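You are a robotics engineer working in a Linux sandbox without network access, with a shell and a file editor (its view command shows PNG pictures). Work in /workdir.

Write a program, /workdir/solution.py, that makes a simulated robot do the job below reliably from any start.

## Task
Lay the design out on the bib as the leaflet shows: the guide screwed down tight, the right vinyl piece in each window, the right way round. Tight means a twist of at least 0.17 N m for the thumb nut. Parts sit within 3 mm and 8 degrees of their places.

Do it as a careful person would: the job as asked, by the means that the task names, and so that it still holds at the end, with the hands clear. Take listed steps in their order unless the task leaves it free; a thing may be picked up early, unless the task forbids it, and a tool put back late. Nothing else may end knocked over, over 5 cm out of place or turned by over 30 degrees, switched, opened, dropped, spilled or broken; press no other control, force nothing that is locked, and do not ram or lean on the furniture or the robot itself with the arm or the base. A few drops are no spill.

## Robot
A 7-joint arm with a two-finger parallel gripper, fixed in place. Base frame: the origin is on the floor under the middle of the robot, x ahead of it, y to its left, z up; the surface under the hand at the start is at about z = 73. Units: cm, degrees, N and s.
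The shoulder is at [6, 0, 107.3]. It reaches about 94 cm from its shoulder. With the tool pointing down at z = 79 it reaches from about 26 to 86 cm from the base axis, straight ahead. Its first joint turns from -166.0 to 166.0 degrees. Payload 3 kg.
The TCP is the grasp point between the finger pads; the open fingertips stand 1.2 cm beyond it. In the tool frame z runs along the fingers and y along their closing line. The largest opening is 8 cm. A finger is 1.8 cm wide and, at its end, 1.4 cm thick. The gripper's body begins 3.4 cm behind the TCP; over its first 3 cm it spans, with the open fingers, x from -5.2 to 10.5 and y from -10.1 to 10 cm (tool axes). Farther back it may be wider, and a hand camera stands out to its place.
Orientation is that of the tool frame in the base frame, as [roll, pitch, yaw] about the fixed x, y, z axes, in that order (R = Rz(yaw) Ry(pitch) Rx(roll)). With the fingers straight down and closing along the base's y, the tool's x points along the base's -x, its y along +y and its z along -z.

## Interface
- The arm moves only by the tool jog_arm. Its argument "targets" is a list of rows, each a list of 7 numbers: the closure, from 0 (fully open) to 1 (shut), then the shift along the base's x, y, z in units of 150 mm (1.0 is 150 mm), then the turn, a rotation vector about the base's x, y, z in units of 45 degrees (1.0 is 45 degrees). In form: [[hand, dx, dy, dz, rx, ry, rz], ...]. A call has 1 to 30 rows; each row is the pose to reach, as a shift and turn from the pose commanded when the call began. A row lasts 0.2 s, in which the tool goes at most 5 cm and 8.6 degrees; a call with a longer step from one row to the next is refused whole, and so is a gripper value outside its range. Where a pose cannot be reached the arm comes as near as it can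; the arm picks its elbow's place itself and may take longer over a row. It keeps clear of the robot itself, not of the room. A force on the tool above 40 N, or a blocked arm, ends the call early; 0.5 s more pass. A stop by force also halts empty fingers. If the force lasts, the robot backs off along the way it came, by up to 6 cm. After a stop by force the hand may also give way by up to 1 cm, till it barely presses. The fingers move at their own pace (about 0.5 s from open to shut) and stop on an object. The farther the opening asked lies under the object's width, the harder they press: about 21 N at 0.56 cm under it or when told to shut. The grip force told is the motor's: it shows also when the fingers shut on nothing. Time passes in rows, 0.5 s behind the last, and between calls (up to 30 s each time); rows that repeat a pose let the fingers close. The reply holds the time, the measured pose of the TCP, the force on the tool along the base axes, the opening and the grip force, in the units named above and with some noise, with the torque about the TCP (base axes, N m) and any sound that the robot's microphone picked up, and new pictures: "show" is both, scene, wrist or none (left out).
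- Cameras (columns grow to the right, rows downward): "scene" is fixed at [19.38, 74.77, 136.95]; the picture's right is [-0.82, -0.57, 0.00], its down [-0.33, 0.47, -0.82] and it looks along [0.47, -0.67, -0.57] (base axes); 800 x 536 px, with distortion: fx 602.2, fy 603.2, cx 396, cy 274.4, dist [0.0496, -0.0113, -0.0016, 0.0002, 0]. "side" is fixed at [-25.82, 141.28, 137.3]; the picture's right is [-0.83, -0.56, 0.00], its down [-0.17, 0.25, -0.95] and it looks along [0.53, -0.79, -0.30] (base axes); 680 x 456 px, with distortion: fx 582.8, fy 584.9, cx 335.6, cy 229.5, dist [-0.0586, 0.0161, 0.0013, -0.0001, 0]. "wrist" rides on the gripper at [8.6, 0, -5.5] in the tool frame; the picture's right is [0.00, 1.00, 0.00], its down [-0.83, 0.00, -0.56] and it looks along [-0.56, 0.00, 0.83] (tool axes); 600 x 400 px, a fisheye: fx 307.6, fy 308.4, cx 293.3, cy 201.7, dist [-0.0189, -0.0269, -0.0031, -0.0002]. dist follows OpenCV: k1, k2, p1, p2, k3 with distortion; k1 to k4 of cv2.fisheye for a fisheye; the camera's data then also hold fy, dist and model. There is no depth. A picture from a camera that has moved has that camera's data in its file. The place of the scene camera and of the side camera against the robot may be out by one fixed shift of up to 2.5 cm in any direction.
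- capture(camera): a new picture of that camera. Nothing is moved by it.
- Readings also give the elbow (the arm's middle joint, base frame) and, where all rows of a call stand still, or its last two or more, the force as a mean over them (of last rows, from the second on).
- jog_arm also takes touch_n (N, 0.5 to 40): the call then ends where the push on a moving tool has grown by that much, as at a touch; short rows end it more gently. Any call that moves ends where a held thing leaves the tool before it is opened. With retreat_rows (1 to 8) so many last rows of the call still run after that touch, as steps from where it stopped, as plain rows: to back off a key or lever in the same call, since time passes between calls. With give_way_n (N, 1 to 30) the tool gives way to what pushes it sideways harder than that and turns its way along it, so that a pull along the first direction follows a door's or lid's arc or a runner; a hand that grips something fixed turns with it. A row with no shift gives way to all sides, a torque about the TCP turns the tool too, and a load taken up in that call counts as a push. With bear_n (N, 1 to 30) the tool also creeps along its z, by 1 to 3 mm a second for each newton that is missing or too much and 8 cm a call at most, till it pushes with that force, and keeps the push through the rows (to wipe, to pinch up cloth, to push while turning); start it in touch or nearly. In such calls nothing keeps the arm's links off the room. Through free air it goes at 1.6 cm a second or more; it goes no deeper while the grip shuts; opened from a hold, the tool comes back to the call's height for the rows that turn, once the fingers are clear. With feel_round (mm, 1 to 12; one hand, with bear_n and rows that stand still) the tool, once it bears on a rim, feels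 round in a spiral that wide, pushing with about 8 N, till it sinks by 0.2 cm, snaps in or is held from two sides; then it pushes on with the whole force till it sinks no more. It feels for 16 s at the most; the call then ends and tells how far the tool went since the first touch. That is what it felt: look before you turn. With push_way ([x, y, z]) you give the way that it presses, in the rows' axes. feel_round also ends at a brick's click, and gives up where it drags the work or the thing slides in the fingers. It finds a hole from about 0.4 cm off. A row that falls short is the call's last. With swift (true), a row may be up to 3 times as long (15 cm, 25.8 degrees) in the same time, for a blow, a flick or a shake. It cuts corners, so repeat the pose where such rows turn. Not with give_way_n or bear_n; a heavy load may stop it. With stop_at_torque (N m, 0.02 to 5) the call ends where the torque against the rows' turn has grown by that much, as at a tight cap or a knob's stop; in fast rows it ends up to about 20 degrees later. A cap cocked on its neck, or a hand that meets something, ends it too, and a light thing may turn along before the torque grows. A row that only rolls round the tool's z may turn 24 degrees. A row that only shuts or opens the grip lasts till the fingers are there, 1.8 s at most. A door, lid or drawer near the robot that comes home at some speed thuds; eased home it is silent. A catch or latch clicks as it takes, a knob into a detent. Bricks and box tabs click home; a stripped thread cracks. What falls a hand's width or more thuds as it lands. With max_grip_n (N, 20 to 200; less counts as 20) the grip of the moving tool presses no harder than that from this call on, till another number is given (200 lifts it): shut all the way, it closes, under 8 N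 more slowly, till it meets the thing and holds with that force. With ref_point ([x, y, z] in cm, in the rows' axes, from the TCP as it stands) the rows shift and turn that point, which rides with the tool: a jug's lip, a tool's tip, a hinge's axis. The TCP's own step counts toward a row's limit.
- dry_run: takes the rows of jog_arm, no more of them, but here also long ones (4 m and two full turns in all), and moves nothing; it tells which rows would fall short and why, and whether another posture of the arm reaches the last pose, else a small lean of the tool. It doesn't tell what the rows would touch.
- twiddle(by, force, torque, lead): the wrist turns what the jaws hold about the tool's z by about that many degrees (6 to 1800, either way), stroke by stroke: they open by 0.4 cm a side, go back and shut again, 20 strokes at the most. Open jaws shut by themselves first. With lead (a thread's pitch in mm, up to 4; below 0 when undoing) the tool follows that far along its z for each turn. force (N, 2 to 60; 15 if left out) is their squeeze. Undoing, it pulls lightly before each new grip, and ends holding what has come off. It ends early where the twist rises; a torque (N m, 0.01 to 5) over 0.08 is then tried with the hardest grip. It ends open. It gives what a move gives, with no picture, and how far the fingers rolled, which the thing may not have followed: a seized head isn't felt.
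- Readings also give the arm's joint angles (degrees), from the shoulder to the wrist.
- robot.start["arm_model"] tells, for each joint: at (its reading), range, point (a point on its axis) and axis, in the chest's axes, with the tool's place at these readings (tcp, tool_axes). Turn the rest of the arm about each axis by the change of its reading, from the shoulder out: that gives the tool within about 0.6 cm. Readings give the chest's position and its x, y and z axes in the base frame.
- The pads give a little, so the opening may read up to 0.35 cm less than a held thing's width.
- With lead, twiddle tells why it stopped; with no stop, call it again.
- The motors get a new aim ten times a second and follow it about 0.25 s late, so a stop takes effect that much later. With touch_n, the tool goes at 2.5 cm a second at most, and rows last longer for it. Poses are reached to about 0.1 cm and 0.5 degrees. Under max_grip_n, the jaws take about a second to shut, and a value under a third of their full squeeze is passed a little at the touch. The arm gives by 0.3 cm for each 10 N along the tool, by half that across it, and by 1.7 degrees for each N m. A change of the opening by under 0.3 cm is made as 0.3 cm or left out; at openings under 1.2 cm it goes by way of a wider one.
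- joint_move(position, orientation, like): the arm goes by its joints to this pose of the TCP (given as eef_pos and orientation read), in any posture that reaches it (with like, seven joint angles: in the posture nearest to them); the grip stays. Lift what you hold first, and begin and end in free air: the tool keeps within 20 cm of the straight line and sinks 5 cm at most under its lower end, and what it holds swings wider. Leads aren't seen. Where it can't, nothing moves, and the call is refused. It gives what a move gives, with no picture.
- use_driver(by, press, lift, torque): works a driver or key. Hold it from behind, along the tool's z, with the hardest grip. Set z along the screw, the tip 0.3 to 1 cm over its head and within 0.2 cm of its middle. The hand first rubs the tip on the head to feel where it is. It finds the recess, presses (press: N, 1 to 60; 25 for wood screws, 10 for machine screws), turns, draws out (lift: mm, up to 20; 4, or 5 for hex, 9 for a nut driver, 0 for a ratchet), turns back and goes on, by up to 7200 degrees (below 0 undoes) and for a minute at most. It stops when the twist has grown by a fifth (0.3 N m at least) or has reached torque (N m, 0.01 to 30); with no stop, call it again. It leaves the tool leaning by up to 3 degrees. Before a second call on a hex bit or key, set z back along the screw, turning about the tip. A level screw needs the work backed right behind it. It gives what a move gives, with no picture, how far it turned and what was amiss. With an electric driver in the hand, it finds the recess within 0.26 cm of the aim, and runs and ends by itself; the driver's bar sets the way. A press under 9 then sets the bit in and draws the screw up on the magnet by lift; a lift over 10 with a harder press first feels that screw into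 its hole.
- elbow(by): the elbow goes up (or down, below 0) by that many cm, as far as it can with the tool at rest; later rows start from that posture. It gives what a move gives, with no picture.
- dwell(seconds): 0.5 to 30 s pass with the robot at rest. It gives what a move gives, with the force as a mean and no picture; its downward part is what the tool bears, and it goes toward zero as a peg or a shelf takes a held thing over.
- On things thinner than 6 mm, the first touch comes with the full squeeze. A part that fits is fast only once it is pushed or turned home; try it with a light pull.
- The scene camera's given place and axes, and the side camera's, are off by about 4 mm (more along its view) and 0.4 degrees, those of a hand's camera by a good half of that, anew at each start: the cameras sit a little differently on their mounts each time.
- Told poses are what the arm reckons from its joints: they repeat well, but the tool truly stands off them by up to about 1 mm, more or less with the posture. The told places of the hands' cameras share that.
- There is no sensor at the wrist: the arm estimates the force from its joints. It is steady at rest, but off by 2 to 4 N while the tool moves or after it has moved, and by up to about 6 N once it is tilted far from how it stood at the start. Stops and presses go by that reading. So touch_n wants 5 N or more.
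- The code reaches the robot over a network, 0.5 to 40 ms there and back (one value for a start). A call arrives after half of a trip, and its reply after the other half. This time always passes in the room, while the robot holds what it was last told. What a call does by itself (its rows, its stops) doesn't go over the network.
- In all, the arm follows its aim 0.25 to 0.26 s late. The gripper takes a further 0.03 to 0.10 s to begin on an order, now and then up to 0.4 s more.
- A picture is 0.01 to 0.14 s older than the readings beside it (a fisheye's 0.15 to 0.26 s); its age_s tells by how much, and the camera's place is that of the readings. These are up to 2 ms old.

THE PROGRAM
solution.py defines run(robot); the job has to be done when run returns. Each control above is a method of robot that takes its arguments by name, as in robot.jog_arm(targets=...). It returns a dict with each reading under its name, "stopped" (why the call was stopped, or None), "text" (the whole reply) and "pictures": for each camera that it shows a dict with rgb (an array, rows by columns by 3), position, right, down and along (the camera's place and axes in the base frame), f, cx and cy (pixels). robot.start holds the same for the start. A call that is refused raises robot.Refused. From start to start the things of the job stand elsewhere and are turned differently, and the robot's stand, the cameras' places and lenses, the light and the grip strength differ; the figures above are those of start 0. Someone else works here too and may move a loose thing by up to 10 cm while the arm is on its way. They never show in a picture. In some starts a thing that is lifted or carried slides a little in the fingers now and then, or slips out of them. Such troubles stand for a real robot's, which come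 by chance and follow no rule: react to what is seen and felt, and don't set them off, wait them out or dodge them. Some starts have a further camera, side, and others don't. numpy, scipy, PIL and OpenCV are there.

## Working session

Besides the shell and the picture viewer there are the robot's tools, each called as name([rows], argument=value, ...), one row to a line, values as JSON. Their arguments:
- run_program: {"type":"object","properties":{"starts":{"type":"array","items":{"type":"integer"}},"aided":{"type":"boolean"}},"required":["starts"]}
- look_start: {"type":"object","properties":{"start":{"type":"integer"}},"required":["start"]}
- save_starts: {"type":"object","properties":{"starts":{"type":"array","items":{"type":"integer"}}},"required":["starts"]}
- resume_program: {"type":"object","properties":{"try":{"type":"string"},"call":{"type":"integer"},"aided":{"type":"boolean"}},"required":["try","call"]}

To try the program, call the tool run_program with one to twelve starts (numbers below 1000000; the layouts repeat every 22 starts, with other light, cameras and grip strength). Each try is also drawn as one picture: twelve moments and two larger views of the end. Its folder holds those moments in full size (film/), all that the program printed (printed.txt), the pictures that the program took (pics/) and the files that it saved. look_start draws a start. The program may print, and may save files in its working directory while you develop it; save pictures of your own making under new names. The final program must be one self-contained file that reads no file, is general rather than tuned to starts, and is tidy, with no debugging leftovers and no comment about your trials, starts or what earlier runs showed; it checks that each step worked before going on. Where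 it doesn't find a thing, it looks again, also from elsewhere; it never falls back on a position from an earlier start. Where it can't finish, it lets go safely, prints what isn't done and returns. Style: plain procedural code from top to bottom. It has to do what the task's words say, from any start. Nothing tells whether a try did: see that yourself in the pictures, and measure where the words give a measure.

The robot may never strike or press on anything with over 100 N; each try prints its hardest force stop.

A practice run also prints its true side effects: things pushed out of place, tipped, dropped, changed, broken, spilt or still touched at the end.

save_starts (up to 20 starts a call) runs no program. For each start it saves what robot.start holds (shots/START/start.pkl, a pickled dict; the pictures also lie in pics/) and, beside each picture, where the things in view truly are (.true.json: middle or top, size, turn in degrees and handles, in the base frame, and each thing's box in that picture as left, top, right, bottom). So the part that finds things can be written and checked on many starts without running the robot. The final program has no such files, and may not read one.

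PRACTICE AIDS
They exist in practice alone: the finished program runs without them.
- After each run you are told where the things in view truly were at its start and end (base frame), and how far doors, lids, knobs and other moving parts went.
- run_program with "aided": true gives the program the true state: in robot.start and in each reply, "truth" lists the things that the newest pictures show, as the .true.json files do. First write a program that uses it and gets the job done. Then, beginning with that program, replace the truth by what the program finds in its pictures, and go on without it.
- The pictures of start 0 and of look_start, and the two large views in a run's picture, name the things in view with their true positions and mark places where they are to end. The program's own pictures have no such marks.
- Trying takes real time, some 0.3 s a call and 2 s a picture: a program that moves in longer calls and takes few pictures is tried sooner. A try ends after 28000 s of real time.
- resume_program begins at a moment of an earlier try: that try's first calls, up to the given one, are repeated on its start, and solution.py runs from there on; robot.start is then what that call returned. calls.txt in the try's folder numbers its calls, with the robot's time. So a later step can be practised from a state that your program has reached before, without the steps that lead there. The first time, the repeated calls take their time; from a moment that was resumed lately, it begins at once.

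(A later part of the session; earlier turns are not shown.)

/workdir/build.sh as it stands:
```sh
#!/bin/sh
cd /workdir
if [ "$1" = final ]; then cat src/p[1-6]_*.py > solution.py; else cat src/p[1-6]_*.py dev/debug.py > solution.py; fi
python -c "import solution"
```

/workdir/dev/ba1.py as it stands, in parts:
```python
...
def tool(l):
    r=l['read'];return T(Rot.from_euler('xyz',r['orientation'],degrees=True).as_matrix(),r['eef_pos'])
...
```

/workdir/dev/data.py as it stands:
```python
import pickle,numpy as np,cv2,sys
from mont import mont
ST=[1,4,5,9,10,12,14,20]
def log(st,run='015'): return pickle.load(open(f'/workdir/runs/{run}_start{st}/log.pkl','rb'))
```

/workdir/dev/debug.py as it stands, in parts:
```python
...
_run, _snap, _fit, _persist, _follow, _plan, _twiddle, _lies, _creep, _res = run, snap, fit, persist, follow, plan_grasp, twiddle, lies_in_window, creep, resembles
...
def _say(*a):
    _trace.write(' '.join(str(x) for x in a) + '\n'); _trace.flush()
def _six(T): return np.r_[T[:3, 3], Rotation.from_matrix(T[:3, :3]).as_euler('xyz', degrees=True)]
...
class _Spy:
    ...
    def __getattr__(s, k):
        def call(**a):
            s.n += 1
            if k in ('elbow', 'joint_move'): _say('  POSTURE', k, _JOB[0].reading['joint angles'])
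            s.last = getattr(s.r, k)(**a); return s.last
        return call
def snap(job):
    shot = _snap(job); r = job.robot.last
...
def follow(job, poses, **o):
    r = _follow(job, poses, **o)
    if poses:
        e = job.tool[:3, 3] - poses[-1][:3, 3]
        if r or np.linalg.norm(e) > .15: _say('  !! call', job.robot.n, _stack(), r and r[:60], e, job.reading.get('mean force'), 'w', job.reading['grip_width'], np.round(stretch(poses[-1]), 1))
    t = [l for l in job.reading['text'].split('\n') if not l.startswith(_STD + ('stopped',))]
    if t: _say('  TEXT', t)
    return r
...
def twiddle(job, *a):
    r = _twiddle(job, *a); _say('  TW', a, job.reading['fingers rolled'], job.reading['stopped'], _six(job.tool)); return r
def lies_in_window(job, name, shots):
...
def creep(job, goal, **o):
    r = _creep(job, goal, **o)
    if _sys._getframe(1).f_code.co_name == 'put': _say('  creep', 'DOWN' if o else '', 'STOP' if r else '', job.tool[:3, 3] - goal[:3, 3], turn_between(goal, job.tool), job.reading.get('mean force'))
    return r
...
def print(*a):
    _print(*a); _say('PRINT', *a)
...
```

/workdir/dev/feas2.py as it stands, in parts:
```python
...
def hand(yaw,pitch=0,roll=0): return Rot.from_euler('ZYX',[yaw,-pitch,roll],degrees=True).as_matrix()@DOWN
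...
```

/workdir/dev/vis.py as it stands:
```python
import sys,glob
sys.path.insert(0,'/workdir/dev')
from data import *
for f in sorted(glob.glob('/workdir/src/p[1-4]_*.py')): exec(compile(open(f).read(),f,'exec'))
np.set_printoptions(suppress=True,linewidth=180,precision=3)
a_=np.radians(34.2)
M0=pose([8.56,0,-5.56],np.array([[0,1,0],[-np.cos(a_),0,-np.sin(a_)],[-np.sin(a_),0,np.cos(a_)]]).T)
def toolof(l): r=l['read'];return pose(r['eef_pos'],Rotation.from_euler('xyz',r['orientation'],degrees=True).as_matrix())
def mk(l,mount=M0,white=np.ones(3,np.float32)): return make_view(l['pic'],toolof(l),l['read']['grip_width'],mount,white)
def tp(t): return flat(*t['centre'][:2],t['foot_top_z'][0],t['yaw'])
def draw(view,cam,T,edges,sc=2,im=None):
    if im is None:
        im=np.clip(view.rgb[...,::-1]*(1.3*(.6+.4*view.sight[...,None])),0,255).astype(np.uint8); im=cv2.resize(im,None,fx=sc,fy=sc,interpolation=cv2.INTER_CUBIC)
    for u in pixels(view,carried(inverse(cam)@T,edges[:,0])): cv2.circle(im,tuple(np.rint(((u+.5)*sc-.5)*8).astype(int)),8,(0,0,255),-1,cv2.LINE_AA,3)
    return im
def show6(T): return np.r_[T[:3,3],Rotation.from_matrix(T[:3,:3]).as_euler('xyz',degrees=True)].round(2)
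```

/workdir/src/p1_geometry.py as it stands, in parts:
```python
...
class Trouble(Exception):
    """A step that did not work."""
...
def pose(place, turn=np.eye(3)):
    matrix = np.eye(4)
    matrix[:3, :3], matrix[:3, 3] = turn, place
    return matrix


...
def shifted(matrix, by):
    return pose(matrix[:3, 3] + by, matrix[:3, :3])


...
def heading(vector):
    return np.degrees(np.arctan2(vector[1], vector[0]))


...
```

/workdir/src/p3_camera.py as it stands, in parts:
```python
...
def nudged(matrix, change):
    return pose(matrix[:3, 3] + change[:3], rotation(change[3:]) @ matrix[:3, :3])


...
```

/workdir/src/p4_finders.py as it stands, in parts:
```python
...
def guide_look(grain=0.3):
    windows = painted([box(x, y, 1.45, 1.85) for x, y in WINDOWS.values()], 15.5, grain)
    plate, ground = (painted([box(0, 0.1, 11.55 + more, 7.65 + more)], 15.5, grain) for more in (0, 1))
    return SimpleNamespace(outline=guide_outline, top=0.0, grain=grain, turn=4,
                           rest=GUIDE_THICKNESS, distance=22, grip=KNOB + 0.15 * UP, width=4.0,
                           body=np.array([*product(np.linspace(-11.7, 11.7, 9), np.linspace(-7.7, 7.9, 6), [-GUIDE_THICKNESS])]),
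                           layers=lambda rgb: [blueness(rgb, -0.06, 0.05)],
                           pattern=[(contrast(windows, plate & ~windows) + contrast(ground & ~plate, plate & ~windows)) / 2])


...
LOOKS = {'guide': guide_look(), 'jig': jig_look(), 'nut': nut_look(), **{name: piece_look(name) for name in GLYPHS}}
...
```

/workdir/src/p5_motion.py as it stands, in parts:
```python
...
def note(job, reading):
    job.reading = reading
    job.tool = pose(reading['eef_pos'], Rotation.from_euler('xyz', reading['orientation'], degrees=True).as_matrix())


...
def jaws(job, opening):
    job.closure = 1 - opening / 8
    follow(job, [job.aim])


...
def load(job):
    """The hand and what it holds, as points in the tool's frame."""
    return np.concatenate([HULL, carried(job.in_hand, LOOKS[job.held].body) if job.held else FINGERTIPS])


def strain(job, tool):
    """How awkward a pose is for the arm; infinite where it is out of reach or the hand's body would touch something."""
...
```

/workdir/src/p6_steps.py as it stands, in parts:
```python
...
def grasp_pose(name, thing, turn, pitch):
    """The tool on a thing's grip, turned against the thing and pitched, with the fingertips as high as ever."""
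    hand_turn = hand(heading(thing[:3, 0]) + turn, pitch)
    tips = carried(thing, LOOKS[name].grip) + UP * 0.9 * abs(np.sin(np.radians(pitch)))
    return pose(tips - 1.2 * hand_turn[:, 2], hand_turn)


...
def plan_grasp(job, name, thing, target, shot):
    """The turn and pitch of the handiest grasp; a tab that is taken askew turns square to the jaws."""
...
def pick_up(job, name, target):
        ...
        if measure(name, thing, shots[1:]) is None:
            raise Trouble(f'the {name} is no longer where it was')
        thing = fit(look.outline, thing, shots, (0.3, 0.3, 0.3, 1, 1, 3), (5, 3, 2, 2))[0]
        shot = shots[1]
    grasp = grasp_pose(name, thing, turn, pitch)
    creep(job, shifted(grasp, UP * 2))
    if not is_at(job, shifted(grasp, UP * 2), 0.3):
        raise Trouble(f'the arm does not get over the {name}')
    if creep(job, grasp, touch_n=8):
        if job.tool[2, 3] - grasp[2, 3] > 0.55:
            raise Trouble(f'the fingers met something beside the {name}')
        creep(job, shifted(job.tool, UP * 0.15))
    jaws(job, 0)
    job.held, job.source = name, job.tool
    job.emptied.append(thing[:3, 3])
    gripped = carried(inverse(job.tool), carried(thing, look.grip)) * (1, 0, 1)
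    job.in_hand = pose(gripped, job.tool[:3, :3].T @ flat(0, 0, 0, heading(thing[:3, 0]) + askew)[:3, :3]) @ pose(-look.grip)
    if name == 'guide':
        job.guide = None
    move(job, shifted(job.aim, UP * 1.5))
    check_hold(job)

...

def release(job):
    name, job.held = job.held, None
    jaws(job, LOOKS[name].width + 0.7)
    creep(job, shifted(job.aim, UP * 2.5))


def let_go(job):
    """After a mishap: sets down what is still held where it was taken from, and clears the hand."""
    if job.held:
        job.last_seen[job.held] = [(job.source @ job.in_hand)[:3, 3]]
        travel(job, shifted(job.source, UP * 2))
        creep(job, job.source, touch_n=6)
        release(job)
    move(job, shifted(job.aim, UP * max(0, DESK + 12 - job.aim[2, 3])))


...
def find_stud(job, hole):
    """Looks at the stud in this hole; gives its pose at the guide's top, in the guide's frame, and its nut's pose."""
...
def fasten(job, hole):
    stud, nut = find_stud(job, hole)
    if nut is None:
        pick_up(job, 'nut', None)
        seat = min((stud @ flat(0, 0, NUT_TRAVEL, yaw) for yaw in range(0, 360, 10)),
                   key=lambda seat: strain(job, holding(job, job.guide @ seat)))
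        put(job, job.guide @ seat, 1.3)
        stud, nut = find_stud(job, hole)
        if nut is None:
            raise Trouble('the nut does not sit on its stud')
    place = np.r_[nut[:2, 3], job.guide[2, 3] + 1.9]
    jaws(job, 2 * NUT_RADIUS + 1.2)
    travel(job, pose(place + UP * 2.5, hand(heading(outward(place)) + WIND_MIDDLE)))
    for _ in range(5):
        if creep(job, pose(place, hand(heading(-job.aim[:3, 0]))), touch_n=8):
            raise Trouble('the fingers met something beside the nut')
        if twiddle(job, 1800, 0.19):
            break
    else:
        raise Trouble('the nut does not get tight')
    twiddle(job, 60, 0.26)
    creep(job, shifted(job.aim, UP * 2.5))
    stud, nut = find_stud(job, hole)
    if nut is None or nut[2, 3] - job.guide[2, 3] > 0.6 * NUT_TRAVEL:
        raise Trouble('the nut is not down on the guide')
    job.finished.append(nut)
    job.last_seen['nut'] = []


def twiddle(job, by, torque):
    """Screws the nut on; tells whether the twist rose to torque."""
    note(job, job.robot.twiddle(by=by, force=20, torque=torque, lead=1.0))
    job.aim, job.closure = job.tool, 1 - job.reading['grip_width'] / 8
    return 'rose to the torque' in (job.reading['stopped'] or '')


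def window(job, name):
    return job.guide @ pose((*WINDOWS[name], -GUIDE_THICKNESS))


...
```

```bash
cd /workdir && cat > solution.py <<'EOF'
import numpy as np
def tr(r):
    return [(t['centre'], t['yaw']) for t in r.get('truth', []) if t.get('name', '') in ('placement guide', 'pressing jig')]
def run(robot):
    c = 1 - 2.6 / 8
    def go(tag, c, d=(0, 0, 0), rot=(0, 0, 0), n=3, **o):
        rows = [[c, *(np.array(d) / 15 * min(1, (k + 1) / n)), *(np.array(rot) / 45 * min(1, (k + 1) / n))] for k in range(n + (2 if n > 1 else 0))]
        r = robot.jog_arm(targets=rows, show='wrist', **o)
        print(tag, r['clock'], r['eef_pos'], r['orientation'], 'F', r['ft_force'], 'w', r['grip_width'], r['stopped'], tr(r))
        return r['grip_width'] > 2.3
    go('open', c, n=1)
    for tag, d, rot in (('down', (0, 0, -0.4), (0, 0, 0)), ('down', (0, 0, -0.3), (0, 0, 0)), ('down', (0, 0, -0.3), (0, 0, 0)), ('rx', (0, 0, 0), (2, 0, 0)), ('rx', (0, 0, 0), (-4, 0, 0)), ('rx', (0, 0, 0), (2, 0, 0)),
                        ('ry', (0, 0, 0), (0, 2, 0)), ('ry', (0, 0, 0), (0, -4, 0)), ('ry', (0, 0, 0), (0, 2, 0)), ('rz', (0, 0, 0), (0, 0, 3)), ('rz', (0, 0, 0), (0, 0, -6))):
        if go(tag, c, d, rot): break
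EOF
```

```text
(no output)
```

resume_program(try="runs/021_start9", call=90, aided=true)

```text
start 9: the program ran to its end; ended at 187 s after 12 calls; force stops 2, the hardest at 40 N; side effects: bib guide is still touched; picture: runs/031_start9/film.png
truly, at the start (base frame, cm): pressing jig middle [61.0, 3.1, 75.0], turned -171.0 degrees; vinyl letter middle [49.0, -28.3, 74.0], turned 62.0 degrees; vinyl letter middle [59.9, -19.3, 74.5], turned -160.0 degrees; vinyl heart motif middle [73.1, -25.2, 74.5], turned -11.0 degrees; vinyl letter middle [79.4, -31.3, 74.5], turned -5.0 degrees; vinyl letter middle [80.4, -23.7, 74.5], turned 180.0 degrees; vinyl diamond motif middle [65.8, -28.7, 74.5], turned -13.0 degrees; vinyl letter middle [72.9, -37.8, 74.5], turned 163.0 degrees; vinyl flower motif middle [82.1, -37.3, 74.5], turned -98.0 degrees; placement guide middle [72.9, 44.5, 75.0], turned 178.0 degrees; thumb nut middle [62.4, 22.3, 73.7], turned -173.0 degrees; thumb nut middle [79.4, 33.7, 74.2], turned -170.0 degrees; vinyl star motif middle [59.2, -28.0, 74.5], turned -98.0 degrees; vinyl ring motif middle [66.4, -35.2, 74.5], turned -85.0 degrees; transfer tray middle [70.0, -28.0, 73.6], turned -90.0 degrees
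truly, at the end (base frame, cm): pressing jig middle [61.0, 3.0, 75.0], turned -172.0 degrees; vinyl letter middle [49.0, -28.3, 74.0], turned 62.0 degrees; vinyl letter middle [59.9, -19.3, 74.5], turned -160.0 degrees; vinyl heart motif middle [73.1, -25.2, 74.5], turned -11.0 degrees; vinyl letter middle [79.4, -31.3, 74.5], turned -5.0 degrees; vinyl letter middle [80.4, -23.7, 74.5], turned 180.0 degrees; vinyl diamond motif middle [65.8, -28.7, 74.5], turned -13.0 degrees; vinyl letter middle [72.9, -37.8, 74.5], turned 163.0 degrees; vinyl flower motif middle [82.1, -37.3, 74.5], turned -98.0 degrees; placement guide middle [61.3, 1.5, 77.2], turned -172.0 degrees; thumb nut middle [62.4, 22.3, 73.7], turned -173.0 degrees; thumb nut middle [79.4, 33.7, 74.2], turned -170.0 degrees; vinyl star motif middle [59.2, -28.0, 74.5], turned -98.0 degrees; transfer tray middle [70.0, -28.0, 73.6], turned -90.0 degrees; vinyl ring motif middle [66.4, -35.2, 74.5], turned -85.0 degrees; bib design leaflet middle [96.5, 4.5, 86.3], turned -90.0 degrees
open 171.0 [62.16, -4.92, 77.26] [-179.9, -0.1, -171.5] F [-2.3, -1.6, -1.0] w 1.76 None [([61.0, 3.1, 75.0], -171.0), ([61.2, 1.7, 76.9], -172.0)]
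down 172.5 [62.2, -4.89, 77.25] [179.9, 0.0, -171.4] F [-4.4, -2.6, 7.8] w 1.76 None [([61.0, 3.1, 75.0], -171.0), ([61.2, 1.7, 76.9], -172.0)]
down 174.1 [62.21, -4.88, 77.25] [179.9, 0.0, -171.4] F [-4.9, -0.7, 13.0] w 1.76 None [([61.0, 3.1, 75.0], -171.0), ([61.2, 1.7, 76.9], -172.0)]
down 175.6 [62.21, -4.88, 77.25] [179.9, 0.0, -171.4] F [-7.7, -0.5, 20.0] w 1.76 None [([61.0, 3.1, 75.0], -171.0), ([61.2, 1.7, 76.9], -172.0)]
rx 177.1 [62.25, -4.99, 77.27] [178.3, 0.2, -171.4] F [-9.3, -1.9, 20.5] w 1.76 None [([61.0, 3.1, 75.0], -171.0), ([61.3, 1.7, 77.1], -171.0)]
rx 178.2 [62.2, -4.88, 77.25] [179.9, 0.0, -171.3] F [-2.3, -0.5, -0.1] w 1.76 stopped in row 3: the force on the tool passed its limit at 40 N (the readings are from after the stop); the commanded pose is now the measured one [([61.0, 3.1, 75.0], -171.0), ([61.2, 1.7, 76.9], -171.0)]
rx 179.8 [62.28, -4.95, 77.28] [178.0, 0.2, -171.2] F [-0.5, -0.8, -0.8] w 1.76 None [([61.0, 3.1, 75.0], -171.0), ([61.3, 1.7, 77.2], -171.0)]
ry 181.3 [62.26, -4.96, 77.31] [177.8, -0.7, -171.2] F [-3.2, -0.4, 2.3] w 1.76 None [([61.0, 3.1, 75.0], -171.0), ([61.3, 1.7, 77.2], -171.0)]
ry 182.8 [62.24, -4.97, 77.33] [178.4, 1.2, -171.2] F [-0.6, -0.7, 3.3] w 1.78 None [([61.0, 3.1, 75.0], -171.0), ([61.2, 1.7, 77.2], -171.0)]
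ry 184.4 [62.27, -4.95, 77.28] [178.0, 0.2, -171.1] F [-0.3, -0.8, 0.6] w 1.78 None [([61.0, 3.1, 75.0], -171.0), ([61.3, 1.7, 77.2], -171.0)]
rz 185.9 [62.29, -4.98, 77.28] [178.2, 0.2, -170.8] F [-0.7, 0.5, 2.6] w 1.78 None [([61.0, 3.1, 75.0], -171.0), ([61.3, 1.7, 77.1], -171.0)]
rz 187.3 [62.15, -4.76, 77.28] [178.3, 0.2, -171.5] F [0.1, -0.8, -1.2] w 2.56 stopped in row 5: the force on the tool passed its limit at 40 N (the readings are from after the stop); the commanded pose is now the measured one [([61.0, 3.0, 75.0], -172.0), ([61.3, 1.5, 77.2], -172.0)]
```

```bash
cd /workdir && python - <<'EOF'
import pickle
s=pickle.load(open('shots/9/start.pkl','rb'))
m=s['arm_model']
print({k:(v if k!='joints' else [j['range'] for j in v]) for k,v in m.items()} if isinstance(m,dict) else [j.get('range') for j in m])
L=pickle.load(open('runs/021_start9/log.pkl','rb'))
print(L[-1]['read']['joint angles'], L[-1]['read'].get('joints allow a turn about the tool\'s z of'))
EOF
grep -n -A12 "TW " runs/021_start9/trace.txt | cut -c1-260 | head -40; ls dev shots/9 shots/9/pics; cat dev/t16.py | head -40
```

```text
{'at': [-49.36, -7.32, -2.32, 140.04, -0.4, 47.3, -51.37], 'range': [[-164.0, 164.0], [-99.0, 99.0], [-164.0, 164.0], [6.0, 174.0], [-164.0, 164.0], [-33.0, 179.0], [-209.0, 119.0]], 'point': [[6.0, 0.0, 0.0], [6.0, 0.0, 0.0], [3.38, 3.06, 31.34], [8.45, -3.36, 32.39], [29.5, -29.82, 12.4], [29.5, -29.82, 12.4], [34.99, -36.69, 1.7]], 'axis': [[0.0, 0.0, 1.0], [0.7588, 0.6514, 0.0], [-0.083, 0.0967, 0.9918], [0.7843, 0.6203, 0.0052], [0.4585, -0.574, -0.6785], [0.7814, 0.6241, 0.0], [-0.0002, 0.0004, -1.0]], 'slides': [False, False, False, False, False, False, False], 'tcp': [34.99, -36.69, -8.3], 'tool_axes': [[-1.0, 0.0003, 0.0002], [0.0003, 1.0, 0.0004], [-0.0002,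 0.0004, -1.0]]}
[10.0, 14.2, -2.2, 140.5, 0.9, 29.5, -0.7] [160.0, -250.0]
135:  TW (1800, 0.19) 1070.0 None [  70.41    9.04   77.56 -179.8    -0.9    62.4 ]
136:  TW (1800, 0.19) 900.0 None [  70.4     9.03   77.45 -179.7     0.4    61.6 ]
137:  TW (1800, 0.19) 184.0 the twist at the wrist rose to the torque asked for [  70.4     9.02   77.73 -180.     -0.2  -141.4 ]
138:  TW (60, 0.26) 60.0 None [  70.44    9.     77.74 -180.      0.1   159.8 ]
139-#59 call 233 fasten>find_stud>inspect>look_at [  69.64   11.26   83.59 -179.9    -4.    -72.1 ] w 7.96 q3 17.6
140-#60 call 235 fasten>find_stud>inspect>look_at [  72.73    9.45   83.61  180.     -4.4  -172.  ] w 7.96 q3 1.4
141-     fit guide remeasure_guide 2 q 0.98 [  61.17    1.75   75.82   -0.01   -0.05 -171.18] d [-0.01  0.01 -0.03] [0.   0.05 0.02]
142-     fit jig_o find_stud 2 q 0.73 [  61.      3.03   73.1    -0.01   -0.   -171.38] d [-0.01  0.01 -0.02] [0.   0.   0.02]
143-     fit nut_o find_stud 2 q 0.87 [  70.39    9.02   75.82   -0.6     0.23 -171.18] d [-0.02  0.01 -0.31] [ 0.62 -0.13  0.  ]
144-== fasten ((10.2, -5.8),) call 235 clock 607.8
145-#61 call 239 fasten>find_stud>inspect>look_at [  49.44    8.11   83.52 -179.8    -4.1   -72.7 ] w 7.96 q3 17.2
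146-#62 call 241 fasten>find_stud>inspect>look_at [  52.5     6.24   83.55 -180.     -4.   -172.3 ] w 7.96 q3 5.5
147-     fit guide remeasure_guide 2 q 0.96 [  61.15    1.75   75.82    0.04   -0.05 -171.21] d [-0.02  0.   -0.  ] [-0.05  0.04 -0.02]
148-     fit jig_o find_stud 2 q 0.74 [  60.95    3.04   73.11   -0.01   -0.   -171.38] d [-0.05  0.01  0.01] [ 0. -0.  0.]
149-     fit nut_o find_stud 2 q 0.18 [  50.17    6.07   75.77    0.69   -0.6  -171.21] d [-0.02  0.11 -0.36] [-0.77  0.49  0.  ]
150-#63 call 245 fasten>pick_up>find>spot>look_at [  75.28   31.85   83.6  -179.5   -10.3  -155.6 ] w 7.96 q3 8.8
--
197:  TW (1800, 0.19) 1090.0 None [  50.24    5.99   77.48 -179.3     0.2    41.7 ]
198:  TW (1800, 0.19) 900.0 None [  50.23    5.98   77.52 -179.2     0.2    41.1 ]
199:  TW (1800, 0.19) 135.0 the twist at the wrist rose to the torque asked for [ 50.2    5.97  77.66 180.     0.4  102.8 ]
200:  TW (60, 0.26) 60.0 None [ 50.17   5.93  77.67 179.6    0.1   42.5 ]
201-  !! call 290 fasten>find_stud>inspect>look_at>straighten>travel>move None [-9.64 -1.31 -0.01] None w 7.97 [-23.5   0. ]
202-  TEXT ['out of reach, approached as far as the arm can: row 5 (row 5: joint 7 at its end (1 is at the shoulder); short by 0.4 cm and 6.0 degrees)']
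203-  !! call 291 fasten>find_stud>inspect>look_at>straighten>travel>move None [-9.61 -1.53  0.01] None w 7.97 [-23.5   0. ]
204-  TEXT ['out of reach, approached as far as the arm can: row 2 (row 2: joint 2, 7 at its end (1 is at the shoulder); short by 0.5 cm and 7.0 degrees)']
205-  !! call 292 fasten>find_stud>inspect>look_at>straighten>travel>move None [-9.64 -1.74  0.11] None w 7.97 [-23.5   0. ]
206-  TEXT ['out of reach, approached as far as the arm can: row 2 (row 2: joint 2, 7 at its end (1 is at the shoulder); short by 0.6 cm and 7.0 degrees)']
207-PRINT Mishap: the arm does not get there.
208-  !! call 294 fasten>find_stud>inspect>look_at>straighten>travel>move None [-9.64 -1.42  0.03] None w 7.97 [-23.5   0. ]
209-  TEXT ['out of reach, approached as far as the arm can: row 2 (row 2: joint 2, 7 at its end (1 is at the shoulder); short by 0.6 cm and 7.0 degrees)']
210-  !! call 295 fasten>find_stud>inspect>look_at>straighten>travel>move None [-9.65 -1.66  0.01] None w 7.97 [-23.5   0. ]
211-  TEXT ['out of reach, approached as far as the arm can: row 2 (row 2: joint 2, 7 at its end (1 is at the shoulder); short by 0.6 cm and 7.0 degrees)']
212-  !! call 296 fasten>find_stud>inspect>look_at>straighten>travel>move None [-9.63 -1.88  0.  ] None w 7.97 [-23.5   0. ]
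dev:
a.png
b.png
ba1.py
c.png
cal0.py
data.py
debug.py
f1.py
feas.py
feas2.py
geo.py
glyphs.pkl
jigortho.npy
leaf.py
leaf2.py
m0.png
m1.png
m2.png
m3.png
mont.py
mounts.pkl
mounts16.pkl
o1.py
o2.py
o3.py
o4.py
pics.py
poses.pkl
pt.pkl
show.py
t1.py
t10.py
t11.py
t12.py
t13.py
t14.py
t15.py
t16.py
t17.py
t18.py
t19.py
t2.py
t20.py
t3.py
t4.py
t5.py
t6.py
t7.py
t8.py
t9.py
tab.py
vis.py
x1.py
x10.py
x2.py
x3.py
x4.py
x5.py
x6.py
x7.py
x8.py
x9.py
xlib.py
xmove.py

shots/9:
pics
start.pkl

shots/9/pics:
000_scene.json
000_scene.png
000_scene.true.json
000_side.json
000_side.png
000_side.true.json
000_wrist.json
000_wrist.png
000_wrist.true.json
from vis import *
import pickle
def load_(r): return pickle.load(open(f'/workdir/runs/{r}/log.pkl','rb'))
def shot(l):
    v=mk(l,l['mount'],l['white']); return v,v.tool@l['mount']
if __name__=='__main__':
  ims=[]
  for r,k,G in (('020_start1',50,flat(72.16,9.91,75.8,-86.64)),('020_start1',91,flat(72.16,9.91,75.8,-86.64)),('020_start2',64,flat(69.8,9.9,75.8,80.8)),('020_start2',129,flat(69.8,9.9,75.8,80.8))):
    l=load_(r)[k]; v,c=shot(l); name=l['held']
    G,q=fit(guide_outline,G,[(v,c)],(.2,.2,.03,.05,.05,.5),(8,5,3,2,2))
    T,q2=fit(LOOKS[name].outline,l['in_hand'],[(v,l['mount'])],(.15,.04,.15,1,3,1),(8,5,3,2,2)); T=v.tool@T
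    im=draw(v,c,T,LOOKS[name].outline((inverse(T)@c)[:3,3]),sc=5); im=draw(v,c,G,GUIDE_EDGES,sc=5,im=im)
    u=(pixels(v,carried(inverse(c)@T,(0,0,.4)))*5).astype(int)
    ims.append(im[u[1]-330:u[1]+330,u[0]-420:u[0]+420]); print(show6(G),q,q2)
  cv2.imwrite('a.png',np.vstack([np.hstack(ims[:2]),np.hstack(ims[2:])]))
```

```bash
cd /workdir && python - <<'EOF'
import re
p='src/p6_steps.py'; s=open(p).read()
old=s[s.index("    if creep(job, grasp, touch_n=8):\n        if job.tool[2, 3] - grasp"):s.index("    jaws(job, 0)\n    job.held, job.source")]
new='''    # The guide is taken with a fingertip on its plate, so that the pads stay clear of the knob's cap.
    touched = creep(job, shifted(grasp, -UP * 0.7 * (name == 'guide')), touch_n=7)
    if job.tool[2, 3] - grasp[2, 3] > 0.55:
        raise Trouble(f'the fingers met something beside the {name}')
    if touched and name != 'guide':
        creep(job, shifted(job.tool, UP * 0.15))
'''
s=s.replace(old,new)
old=s[s.index("    for _ in range(5):\n        if creep(job, pose(place, hand("):s.index("    stud, nut = find_stud(job, hole)\n    if nut is None or nut[2, 3]")]
new='''    if not any(twiddle(job, place, 1800, 0.19) for _ in range(5)):
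        raise Trouble('the nut does not get tight')
    twiddle(job, place, 60, 0.26)
'''
s=s.replace(old,new)
old=s[s.index("def twiddle(job, by, torque):"):s.index("def window(job, name):")]
new='''def twiddle(job, place, by, torque):
    """Goes down round the nut, screws it on, comes up and unwinds the wrist; tells whether the twist rose to torque."""
    if creep(job, pose(place, hand(heading(-job.aim[:3, 0]))), touch_n=8):
        raise Trouble('the fingers met something beside the nut')
    note(job, job.robot.twiddle(by=by, force=20, torque=torque, lead=1.0))
    tight = 'rose to the torque' in (job.reading['stopped'] or '')
    job.aim = job.tool
    creep(job, shifted(job.aim, UP * 2))
    wound = job.reading['joint angles'][6] + WIND_MIDDLE
    follow(job, [nudged(job.aim, np.r_[0, 0, 0, UP * wound * k / 22]) for k in range(1, 23)])
    return tight


'''
s=s.replace(old,new)
old=s[s.index("def release(job):"):s.index("def let_go(job):")]
new='''def release(job):
    name, job.held = job.held, None
    jaws(job, LOOKS[name].width + 0.7)
    if job.reading['grip_width'] < LOOKS[name].width + 0.2:
        job.held = name
        jaws(job, 0)
        raise Trouble(f'the fingers do not come off the {name}')
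    creep(job, shifted(job.aim, UP * 2.5))


'''
s=s.replace(old,new)
open(p,'w').write(s)
p='src/p4_finders.py'; s=open(p).read()
s=s.replace("grip=KNOB + 0.15 * UP, width=4.0","grip=KNOB, width=2.5")
open(p,'w').write(s)
p='dev/debug.py'; s=open(p).read()
s=s.replace("""    r = _twiddle(job, *a); _say('  TW', a, job.reading['fingers rolled'], job.reading['stopped'], _six(job.tool)); return r""","""    r = _twiddle(job, *a); _say('  TW after', a[1:], r, job.reading['joint angles']); return r""")
s=s.replace("""            s.last = getattr(s.r, k)(**a); return s.last""","""            s.last = getattr(s.r, k)(**a)
            if k == 'twiddle': _say('  TW', [s.last[x] for x in ('fingers rolled', 'stopped', 'eef_pos', 'joint angles', 'grip_width')])
            return s.last""")
s=s.replace("""    if _sys._getframe(1).f_code.co_name == 'put':""","""    if _sys._getframe(1).f_code.co_name == 'put' or o:""")
open(p,'w').write(s)
EOF
./build.sh && cat dev/feas2.py | head -40; cat dev/vis.py | head -30
```

```text
import json,numpy as np
from scipy.spatial.transform import Rotation as Rot
DOWN=np.diag([-1.,1,-1]);SH=np.array([6,0,107.3])
def hand(yaw,pitch=0,roll=0): return Rot.from_euler('ZYX',[yaw,-pitch,roll],degrees=True).as_matrix()@DOWN
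def reach(p,R):
    z=R[:,2];v=p-21*z-SH;a=v@z;u=v-a*z;n=np.linalg.norm(u);u/=n
    w=np.degrees(np.arctan2(np.cross(u,-R[:,0])@-z,u@-R[:,0]))
    return np.hypot(n-8.8,a),(w+135)%360-135
HULL=np.array([(x,y,z) for x in(-3.4,3.4) for y in(-10.2,10.2) for z in(-3.4,-9)]+[(-5.2,y,-3.4) for y in(-3,3)]+[(10.6,y,z) for y in(-2,2) for z in(-3.4,-8)])
def clear(p,R,ly):
    P=p+HULL@R.T
    P=np.concatenate([P]+[(P[i]+P[j])[None]/2 for i in range(14) for j in range(i)])
    d=(86.4+(P[:,2]-73)*.52-P[:,0])*.887
    d=np.maximum(d,abs(P[:,1]-ly)-21)
    return min(d.min(),P[:,2].min()-75.7)
if __name__=='__main__':
  for s in range(22):
    T={}
    for c in ('scene','side','wrist'):
        try: d=json.load(open(f'shots/{s}/pics/000_{c}.true.json'))
        except: continue
        for t in d['things']: T[(t['name'],tuple(t['centre']))]=t
    ly={0:-28,1:-23,2:-23,3:-28,4:-13,5:-33,6:-23,7:-23,8:-23,9:-28,10:-23,11:-18,12:-33,13:-28,14:-28,15:-23,16:-18,17:-23,18:-33,19:-28,20:-33,21:-13}[s]+32.5
    o=[]
    for t in T.values():
        a=np.radians(t['yaw']);ey=np.array([-np.sin(a),np.cos(a),0]);c=np.array(t['centre']);c[2]=t['foot_top_z'][0]
        if 'vinyl' in t['name']: g=c+1.75*ey+[0,0,1.4];D=range(-60,61,5);n='p'
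        elif 'nut' in t['name']: g=c+[0,0,.9];D=range(-90,90,10);n='nut'
        elif 'placement' in t['name']: g=c+6.7*ey+[0,0,1.3];D=range(-90,90,10);n='knob'
        else: continue
        best=None
        for side in(0,180):
            for d in D:
                for pitch,roll in [(a,b) for a in range(-30,31,5) for b in ((0,-4,4,-8,8,-12,12,-16,16) if n=='p' else (0,))]:
                    cost=abs(d)*(n!='nut')*1+abs(pitch)*.5+abs(roll)*3+(d/10)**2*(n=='p')+(roll/3)**2
                    if best and cost>=best[0]: continue
                    R=hand(t['yaw']+side+d,pitch,roll);p=g-R[:,2]*.55
                    r,w=reach(p,R)
                    if r<71.5 and -108<w<198 and clear(p,R,ly)>.5: best=(cost,d,pitch,roll,round(w))
        if best is None or best[0]>10: o.append(f"{n}({c[0]:.1f},{c[1]:.1f},{t['yaw']}) {best and best[1:]}")
import sys,glob
sys.path.insert(0,'/workdir/dev')
from data import *
for f in sorted(glob.glob('/workdir/src/p[1-4]_*.py')): exec(compile(open(f).read(),f,'exec'))
np.set_printoptions(suppress=True,linewidth=180,precision=3)
a_=np.radians(34.2)
M0=pose([8.56,0,-5.56],np.array([[0,1,0],[-np.cos(a_),0,-np.sin(a_)],[-np.sin(a_),0,np.cos(a_)]]).T)
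def toolof(l): r=l['read'];return pose(r['eef_pos'],Rotation.from_euler('xyz',r['orientation'],degrees=True).as_matrix())
def mk(l,mount=M0,white=np.ones(3,np.float32)): return make_view(l['pic'],toolof(l),l['read']['grip_width'],mount,white)
def tp(t): return flat(*t['centre'][:2],t['foot_top_z'][0],t['yaw'])
def draw(view,cam,T,edges,sc=2,im=None):
    if im is None:
        im=np.clip(view.rgb[...,::-1]*(1.3*(.6+.4*view.sight[...,None])),0,255).astype(np.uint8); im=cv2.resize(im,None,fx=sc,fy=sc,interpolation=cv2.INTER_CUBIC)
    for u in pixels(view,carried(inverse(cam)@T,edges[:,0])): cv2.circle(im,tuple(np.rint(((u+.5)*sc-.5)*8).astype(int)),8,(0,0,255),-1,cv2.LINE_AA,3)
    return im
def show6(T): return np.r_[T[:3,3],Rotation.from_matrix(T[:3,:3]).as_euler('xyz',degrees=True)].round(2)
```

```bash
cd /workdir/dev && cat > t21.py <<'EOF'
from vis import *
import json
for f in sorted(glob.glob('/workdir/src/p[56]_*.py')): exec(compile(open(f).read(),f,'exec'))
LY={0:-28,1:-23,2:-23,3:-28,4:-13,5:-33,6:-23,7:-23,8:-23,9:-28,10:-23,11:-18,12:-33,13:-28,14:-28,15:-23,16:-18,17:-23,18:-33,19:-28,20:-33,21:-13}
def things(s):
    T={}
    for c in ('scene','side','wrist'):
        try: d=json.load(open(f'/workdir/shots/{s}/pics/000_{c}.true.json'))
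        except: continue
        for t in d['things']: T[(t['name'],tuple(t['centre']))]=t
    return list(T.values())
if __name__=='__main__':
  for s in range(22):
    T=things(s)
    g=[t for t in T if 'placement' in t['name']]; j=[t for t in T if 'jig' in t['name']]
    if not g or not j: print(s,'missing'); continue
    G=shifted(tp(g[0]),UP*.4); J=tp(j[0])
    job=SimpleNamespace(leaflet=pose((86.9,LY[s]+32.5,DESK),LEAFLET_TURN),jig=J,guide=G,held=None)
    turn,pitch=plan_grasp(job,'guide',G,J@SEAT,None)
    print(s,show6(G)[[0,1,5]],show6(J)[[0,1,5]],turn,pitch,round(strain(job,grasp_pose('guide',G,turn,pitch)),1),round(strain(job,grasp_pose('guide',J@SEAT,turn,pitch)),1))
EOF
python t21.py
```

```text
0 [  69.3   40.9 -179. ] [ 67.9   3.4 -91. ] 180 0 0.7 0.4
1 [ 69.6  46.4 178. ] [ 70.9   9.8 -87. ] 120 0 1.4 0.2
2 [  68.7   47.1 -177. ] [71.3  9.7 81. ] 0 0 1.1 0.3
3 [ 68.2  39.7 179. ] [ 71.9   4.3 -91. ] 115 0 1.4 0.2
4 [  70.    55.1 -180. ] [64.4 17.9 -7. ] 0 -6 2.1 0.7
5 [ 71.1  39.6 179. ] [  62.5    0.4 -160. ] 180 0 0.7 0.2
6 [  68.4   44.2 -180. ] [64.3 10.9 -3. ] 0 0 1.0 0.7
7 [ 68.2  46.7 176. ] [  60.5    7.  -162. ] 180 0 0.8 0.3
8 [ 69.3  47.4 176. ] [ 66.9  11.2 -91. ] 180 0 0.8 0.3
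9 [ 72.9  44.5 178. ] [  61.     3.1 -171. ] 180 0 0.8 0.3
10 [71.6 46.7 -8. ] [ 68.1  11.1 -88. ] 210 -21 4.6 0.6
11 [ 68.9  50.4 178. ] [ 71.   13.4 -90. ] 180 0 0.8 6.9
12 [  70.    35.1 -180. ] [  61.8    0.2 -172. ] 180 0 0.7 0.3
13 [ 71.3  42.8 179. ] [ 65.9   5.5 171. ] 180 0 0.7 0.5
14 [ 69.3  42.6 177. ] [ 58.7   0.3 -12. ] 0 0 1.0 0.7
15 [68.  44.4 -2. ] [ 67.6   9.5 -91. ] 180 -9 1.2 0.3
16 [  71.8   52.9 -179. ] [ 66.9  14.3 -98. ] 180 6 2.7 0.3
17 [  70.    45.1 -180. ] [  67.3    7.9 -177. ] 180 0 0.8 0.4
18 [ 69.2  35.5 178. ] [  59.4   -2.4 -179. ] 180 0 0.7 0.3
19 [ 69.1  41.5 179. ] [ 67.9   4.1 -93. ] 180 0 0.7 0.4
20 [  69.    36.6 -179. ] [ 73.5   0.6 -89. ] 110 0 1.4 3.4
21 [  70.    55.1 -180. ] [67.2 16.6 -5. ] 0 -6 2.1 0.7
```

run_program(starts=[9,10,15], aided=true)

```text
start 9: the program ran to its end; ended at 1278 s after 502 calls; force stops 0; side effects: none; picture: runs/032_start9/film.png
truly, at the start (base frame, cm): pressing jig middle [61.0, 3.1, 75.0], turned -171.0 degrees; vinyl letter middle [49.0, -28.3, 74.0], turned 62.0 degrees; vinyl letter middle [59.9, -19.3, 74.5], turned -160.0 degrees; vinyl heart motif middle [73.1, -25.2, 74.5], turned -11.0 degrees; vinyl letter middle [79.4, -31.3, 74.5], turned -5.0 degrees; vinyl letter middle [80.4, -23.7, 74.5], turned 180.0 degrees; vinyl diamond motif middle [65.8, -28.7, 74.5], turned -13.0 degrees; vinyl letter middle [72.9, -37.8, 74.5], turned 163.0 degrees; vinyl flower motif middle [82.1, -37.3, 74.5], turned -98.0 degrees; placement guide middle [72.9, 44.5, 75.0], turned 178.0 degrees; thumb nut middle [62.4, 22.3, 73.7], turned -173.0 degrees; thumb nut middle [79.4, 33.7, 74.2], turned -170.0 degrees; vinyl star motif middle [59.2, -28.0, 74.5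], turned -98.0 degrees; vinyl ring motif middle [66.4, -35.2, 74.5], turned -85.0 degrees; transfer tray middle [70.0, -28.0, 73.6], turned -90.0 degrees
truly, at the end (base frame, cm): pressing jig middle [60.9, 3.1, 75.0], turned -171.0 degrees; vinyl letter middle [57.8, -0.7, 76.4], turned -172.0 degrees; vinyl letter middle [65.0, 0.4, 76.4], turned -171.0 degrees; vinyl heart motif middle [60.5, 6.1, 76.4], turned -171.0 degrees; vinyl letter middle [54.3, -1.2, 76.4], turned -171.0 degrees; vinyl letter middle [68.6, 0.9, 76.4], turned -171.0 degrees; vinyl diamond motif middle [57.1, 4.3, 76.4], turned -171.0 degrees; vinyl letter middle [61.4, -0.2, 76.4], turned -172.0 degrees; vinyl flower motif middle [64.3, 5.4, 76.4], turned -171.0 degrees; placement guide middle [61.1, 1.6, 76.9], turned -171.0 degrees; thumb nut middle [70.3, 9.1, 76.5], turned 175.0 degrees; thumb nut middle [50.2, 6.0, 76.5], turned -150.0 degrees; vinyl star motif middle [59.2, -28.0, 74.5], turned -98.0 degrees; transfer tray middle [70.0, -28.0, 73.6], turned -90.0 degrees
Done.

start 10: the program ran to its end; ended at 1287 s after 515 calls; force stops 0; side effects: none; picture: runs/032_start10/film.png
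truly, at the start (base frame, cm): pressing jig middle [68.1, 11.1, 75.0], turned -88.0 degrees; vinyl letter middle [50.1, -12.5, 74.0], turned 86.0 degrees; vinyl letter middle [40.4, -14.2, 74.0], turned -106.0 degrees; vinyl heart motif middle [72.8, -19.4, 74.5], turned 59.0 degrees; vinyl letter middle [66.4, -23.0, 74.5], turned -94.0 degrees; vinyl letter middle [78.4, -13.9, 74.5], turned 106.0 degrees; vinyl diamond motif middle [71.8, -28.4, 74.5], turned 178.0 degrees; vinyl letter middle [79.1, -29.8, 74.5], turned -82.0 degrees; vinyl flower motif middle [80.0, -19.3, 74.5], turned 169.0 degrees; placement guide middle [71.6, 46.7, 75.0], turned -8.0 degrees; thumb nut middle [59.1, 33.8, 74.2], turned 156.0 degrees; thumb nut middle [73.8, 34.8, 74.2], turned 88.0 degrees
truly, at the end (base frame, cm): pressing jig middle [68.1, 11.1, 75.0], turned -88.0 degrees; vinyl letter middle [71.4, 7.6, 76.4], turned -88.0 degrees; vinyl letter middle [71.2, 14.8, 76.4], turned -89.0 degrees; vinyl heart motif middle [65.1, 11.0, 76.4], turned -88.0 degrees; vinyl letter middle [71.5, 4.0, 76.4], turned -88.0 degrees; vinyl letter middle [71.1, 18.5, 76.4], turned -88.0 degrees; vinyl diamond motif middle [66.4, 7.5, 76.4], turned -89.0 degrees; vinyl letter middle [71.3, 11.3, 76.4], turned -89.0 degrees; vinyl flower motif middle [66.2, 14.7, 76.4], turned -88.0 degrees; placement guide middle [69.5, 11.1, 76.9], turned -88.0 degrees; thumb nut middle [63.9, 0.7, 76.5], turned 102.0 degrees; thumb nut middle [63.3, 21.1, 76.5], turned 70.0 degrees; vinyl star motif middle [59.2, -23.0, 74.5], turned -98.0 degrees
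Done.

start 15: the program ran to its end; ended at 1279 s after 503 calls; force stops 0; side effects: none; picture: runs/032_start15/film.png
truly, at the start (base frame, cm): pressing jig middle [67.6, 9.5, 75.0], turned -91.0 degrees; vinyl letter middle [45.4, -30.0, 74.0], turned -129.0 degrees; vinyl letter middle [59.2, -30.2, 74.5], turned -87.0 degrees; vinyl heart motif middle [80.7, -28.8, 74.5], turned -126.0 degrees; vinyl letter middle [65.5, -19.4, 74.5], turned 103.0 degrees; vinyl letter middle [82.3, -17.3, 74.5], turned -134.0 degrees; vinyl diamond motif middle [72.7, -24.3, 74.5], turned 86.0 degrees; vinyl letter middle [73.6, -30.2, 74.5], turned -80.0 degrees; vinyl flower motif middle [74.7, -13.7, 74.5], turned 131.0 degrees; placement guide middle [68.0, 44.4, 75.0], turned -2.0 degrees; thumb nut middle [63.3, 34.0, 74.2], turned 88.0 degrees; thumb nut middle [69.7, 32.6, 74.2], turned 174.0 degrees; vinyl star motif middle [59.2, -23.0, 74.5], turned -98.0 degrees; transfer tray middle [70.0, -23.0, 73.6], turned -90.0 degrees; vinyl ring motif middle [66.4, -30.2, 74.5], turned -85.0 degrees
truly, at the end (base frame, cm): pressing jig middle [67.5, 9.5, 75.0], turned -91.0 degrees; vinyl letter middle [70.6, 5.9, 76.4], turned -92.0 degrees; vinyl letter middle [70.8, 13.0, 76.4], turned -91.0 degrees; vinyl heart motif middle [64.4, 9.6, 76.4], turned -91.0 degrees; vinyl letter middle [70.5, 2.2, 76.4], turned -92.0 degrees; vinyl letter middle [70.9, 16.7, 76.4], turned -91.0 degrees; vinyl diamond motif middle [65.6, 6.1, 76.4], turned -92.0 degrees; vinyl letter middle [70.7, 9.5, 76.4], turned -92.0 degrees; vinyl flower motif middle [65.8, 13.2, 76.4], turned -92.0 degrees; placement guide middle [68.9, 9.5, 76.9], turned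 -92.0 degrees; thumb nut middle [62.7, -0.6, 76.5], turned 68.0 degrees; thumb nut middle [63.2, 19.8, 76.5], turned 141.0 degrees; vinyl star motif middle [59.2, -23.0, 74.5], turned -98.0 degrees
Done.
```

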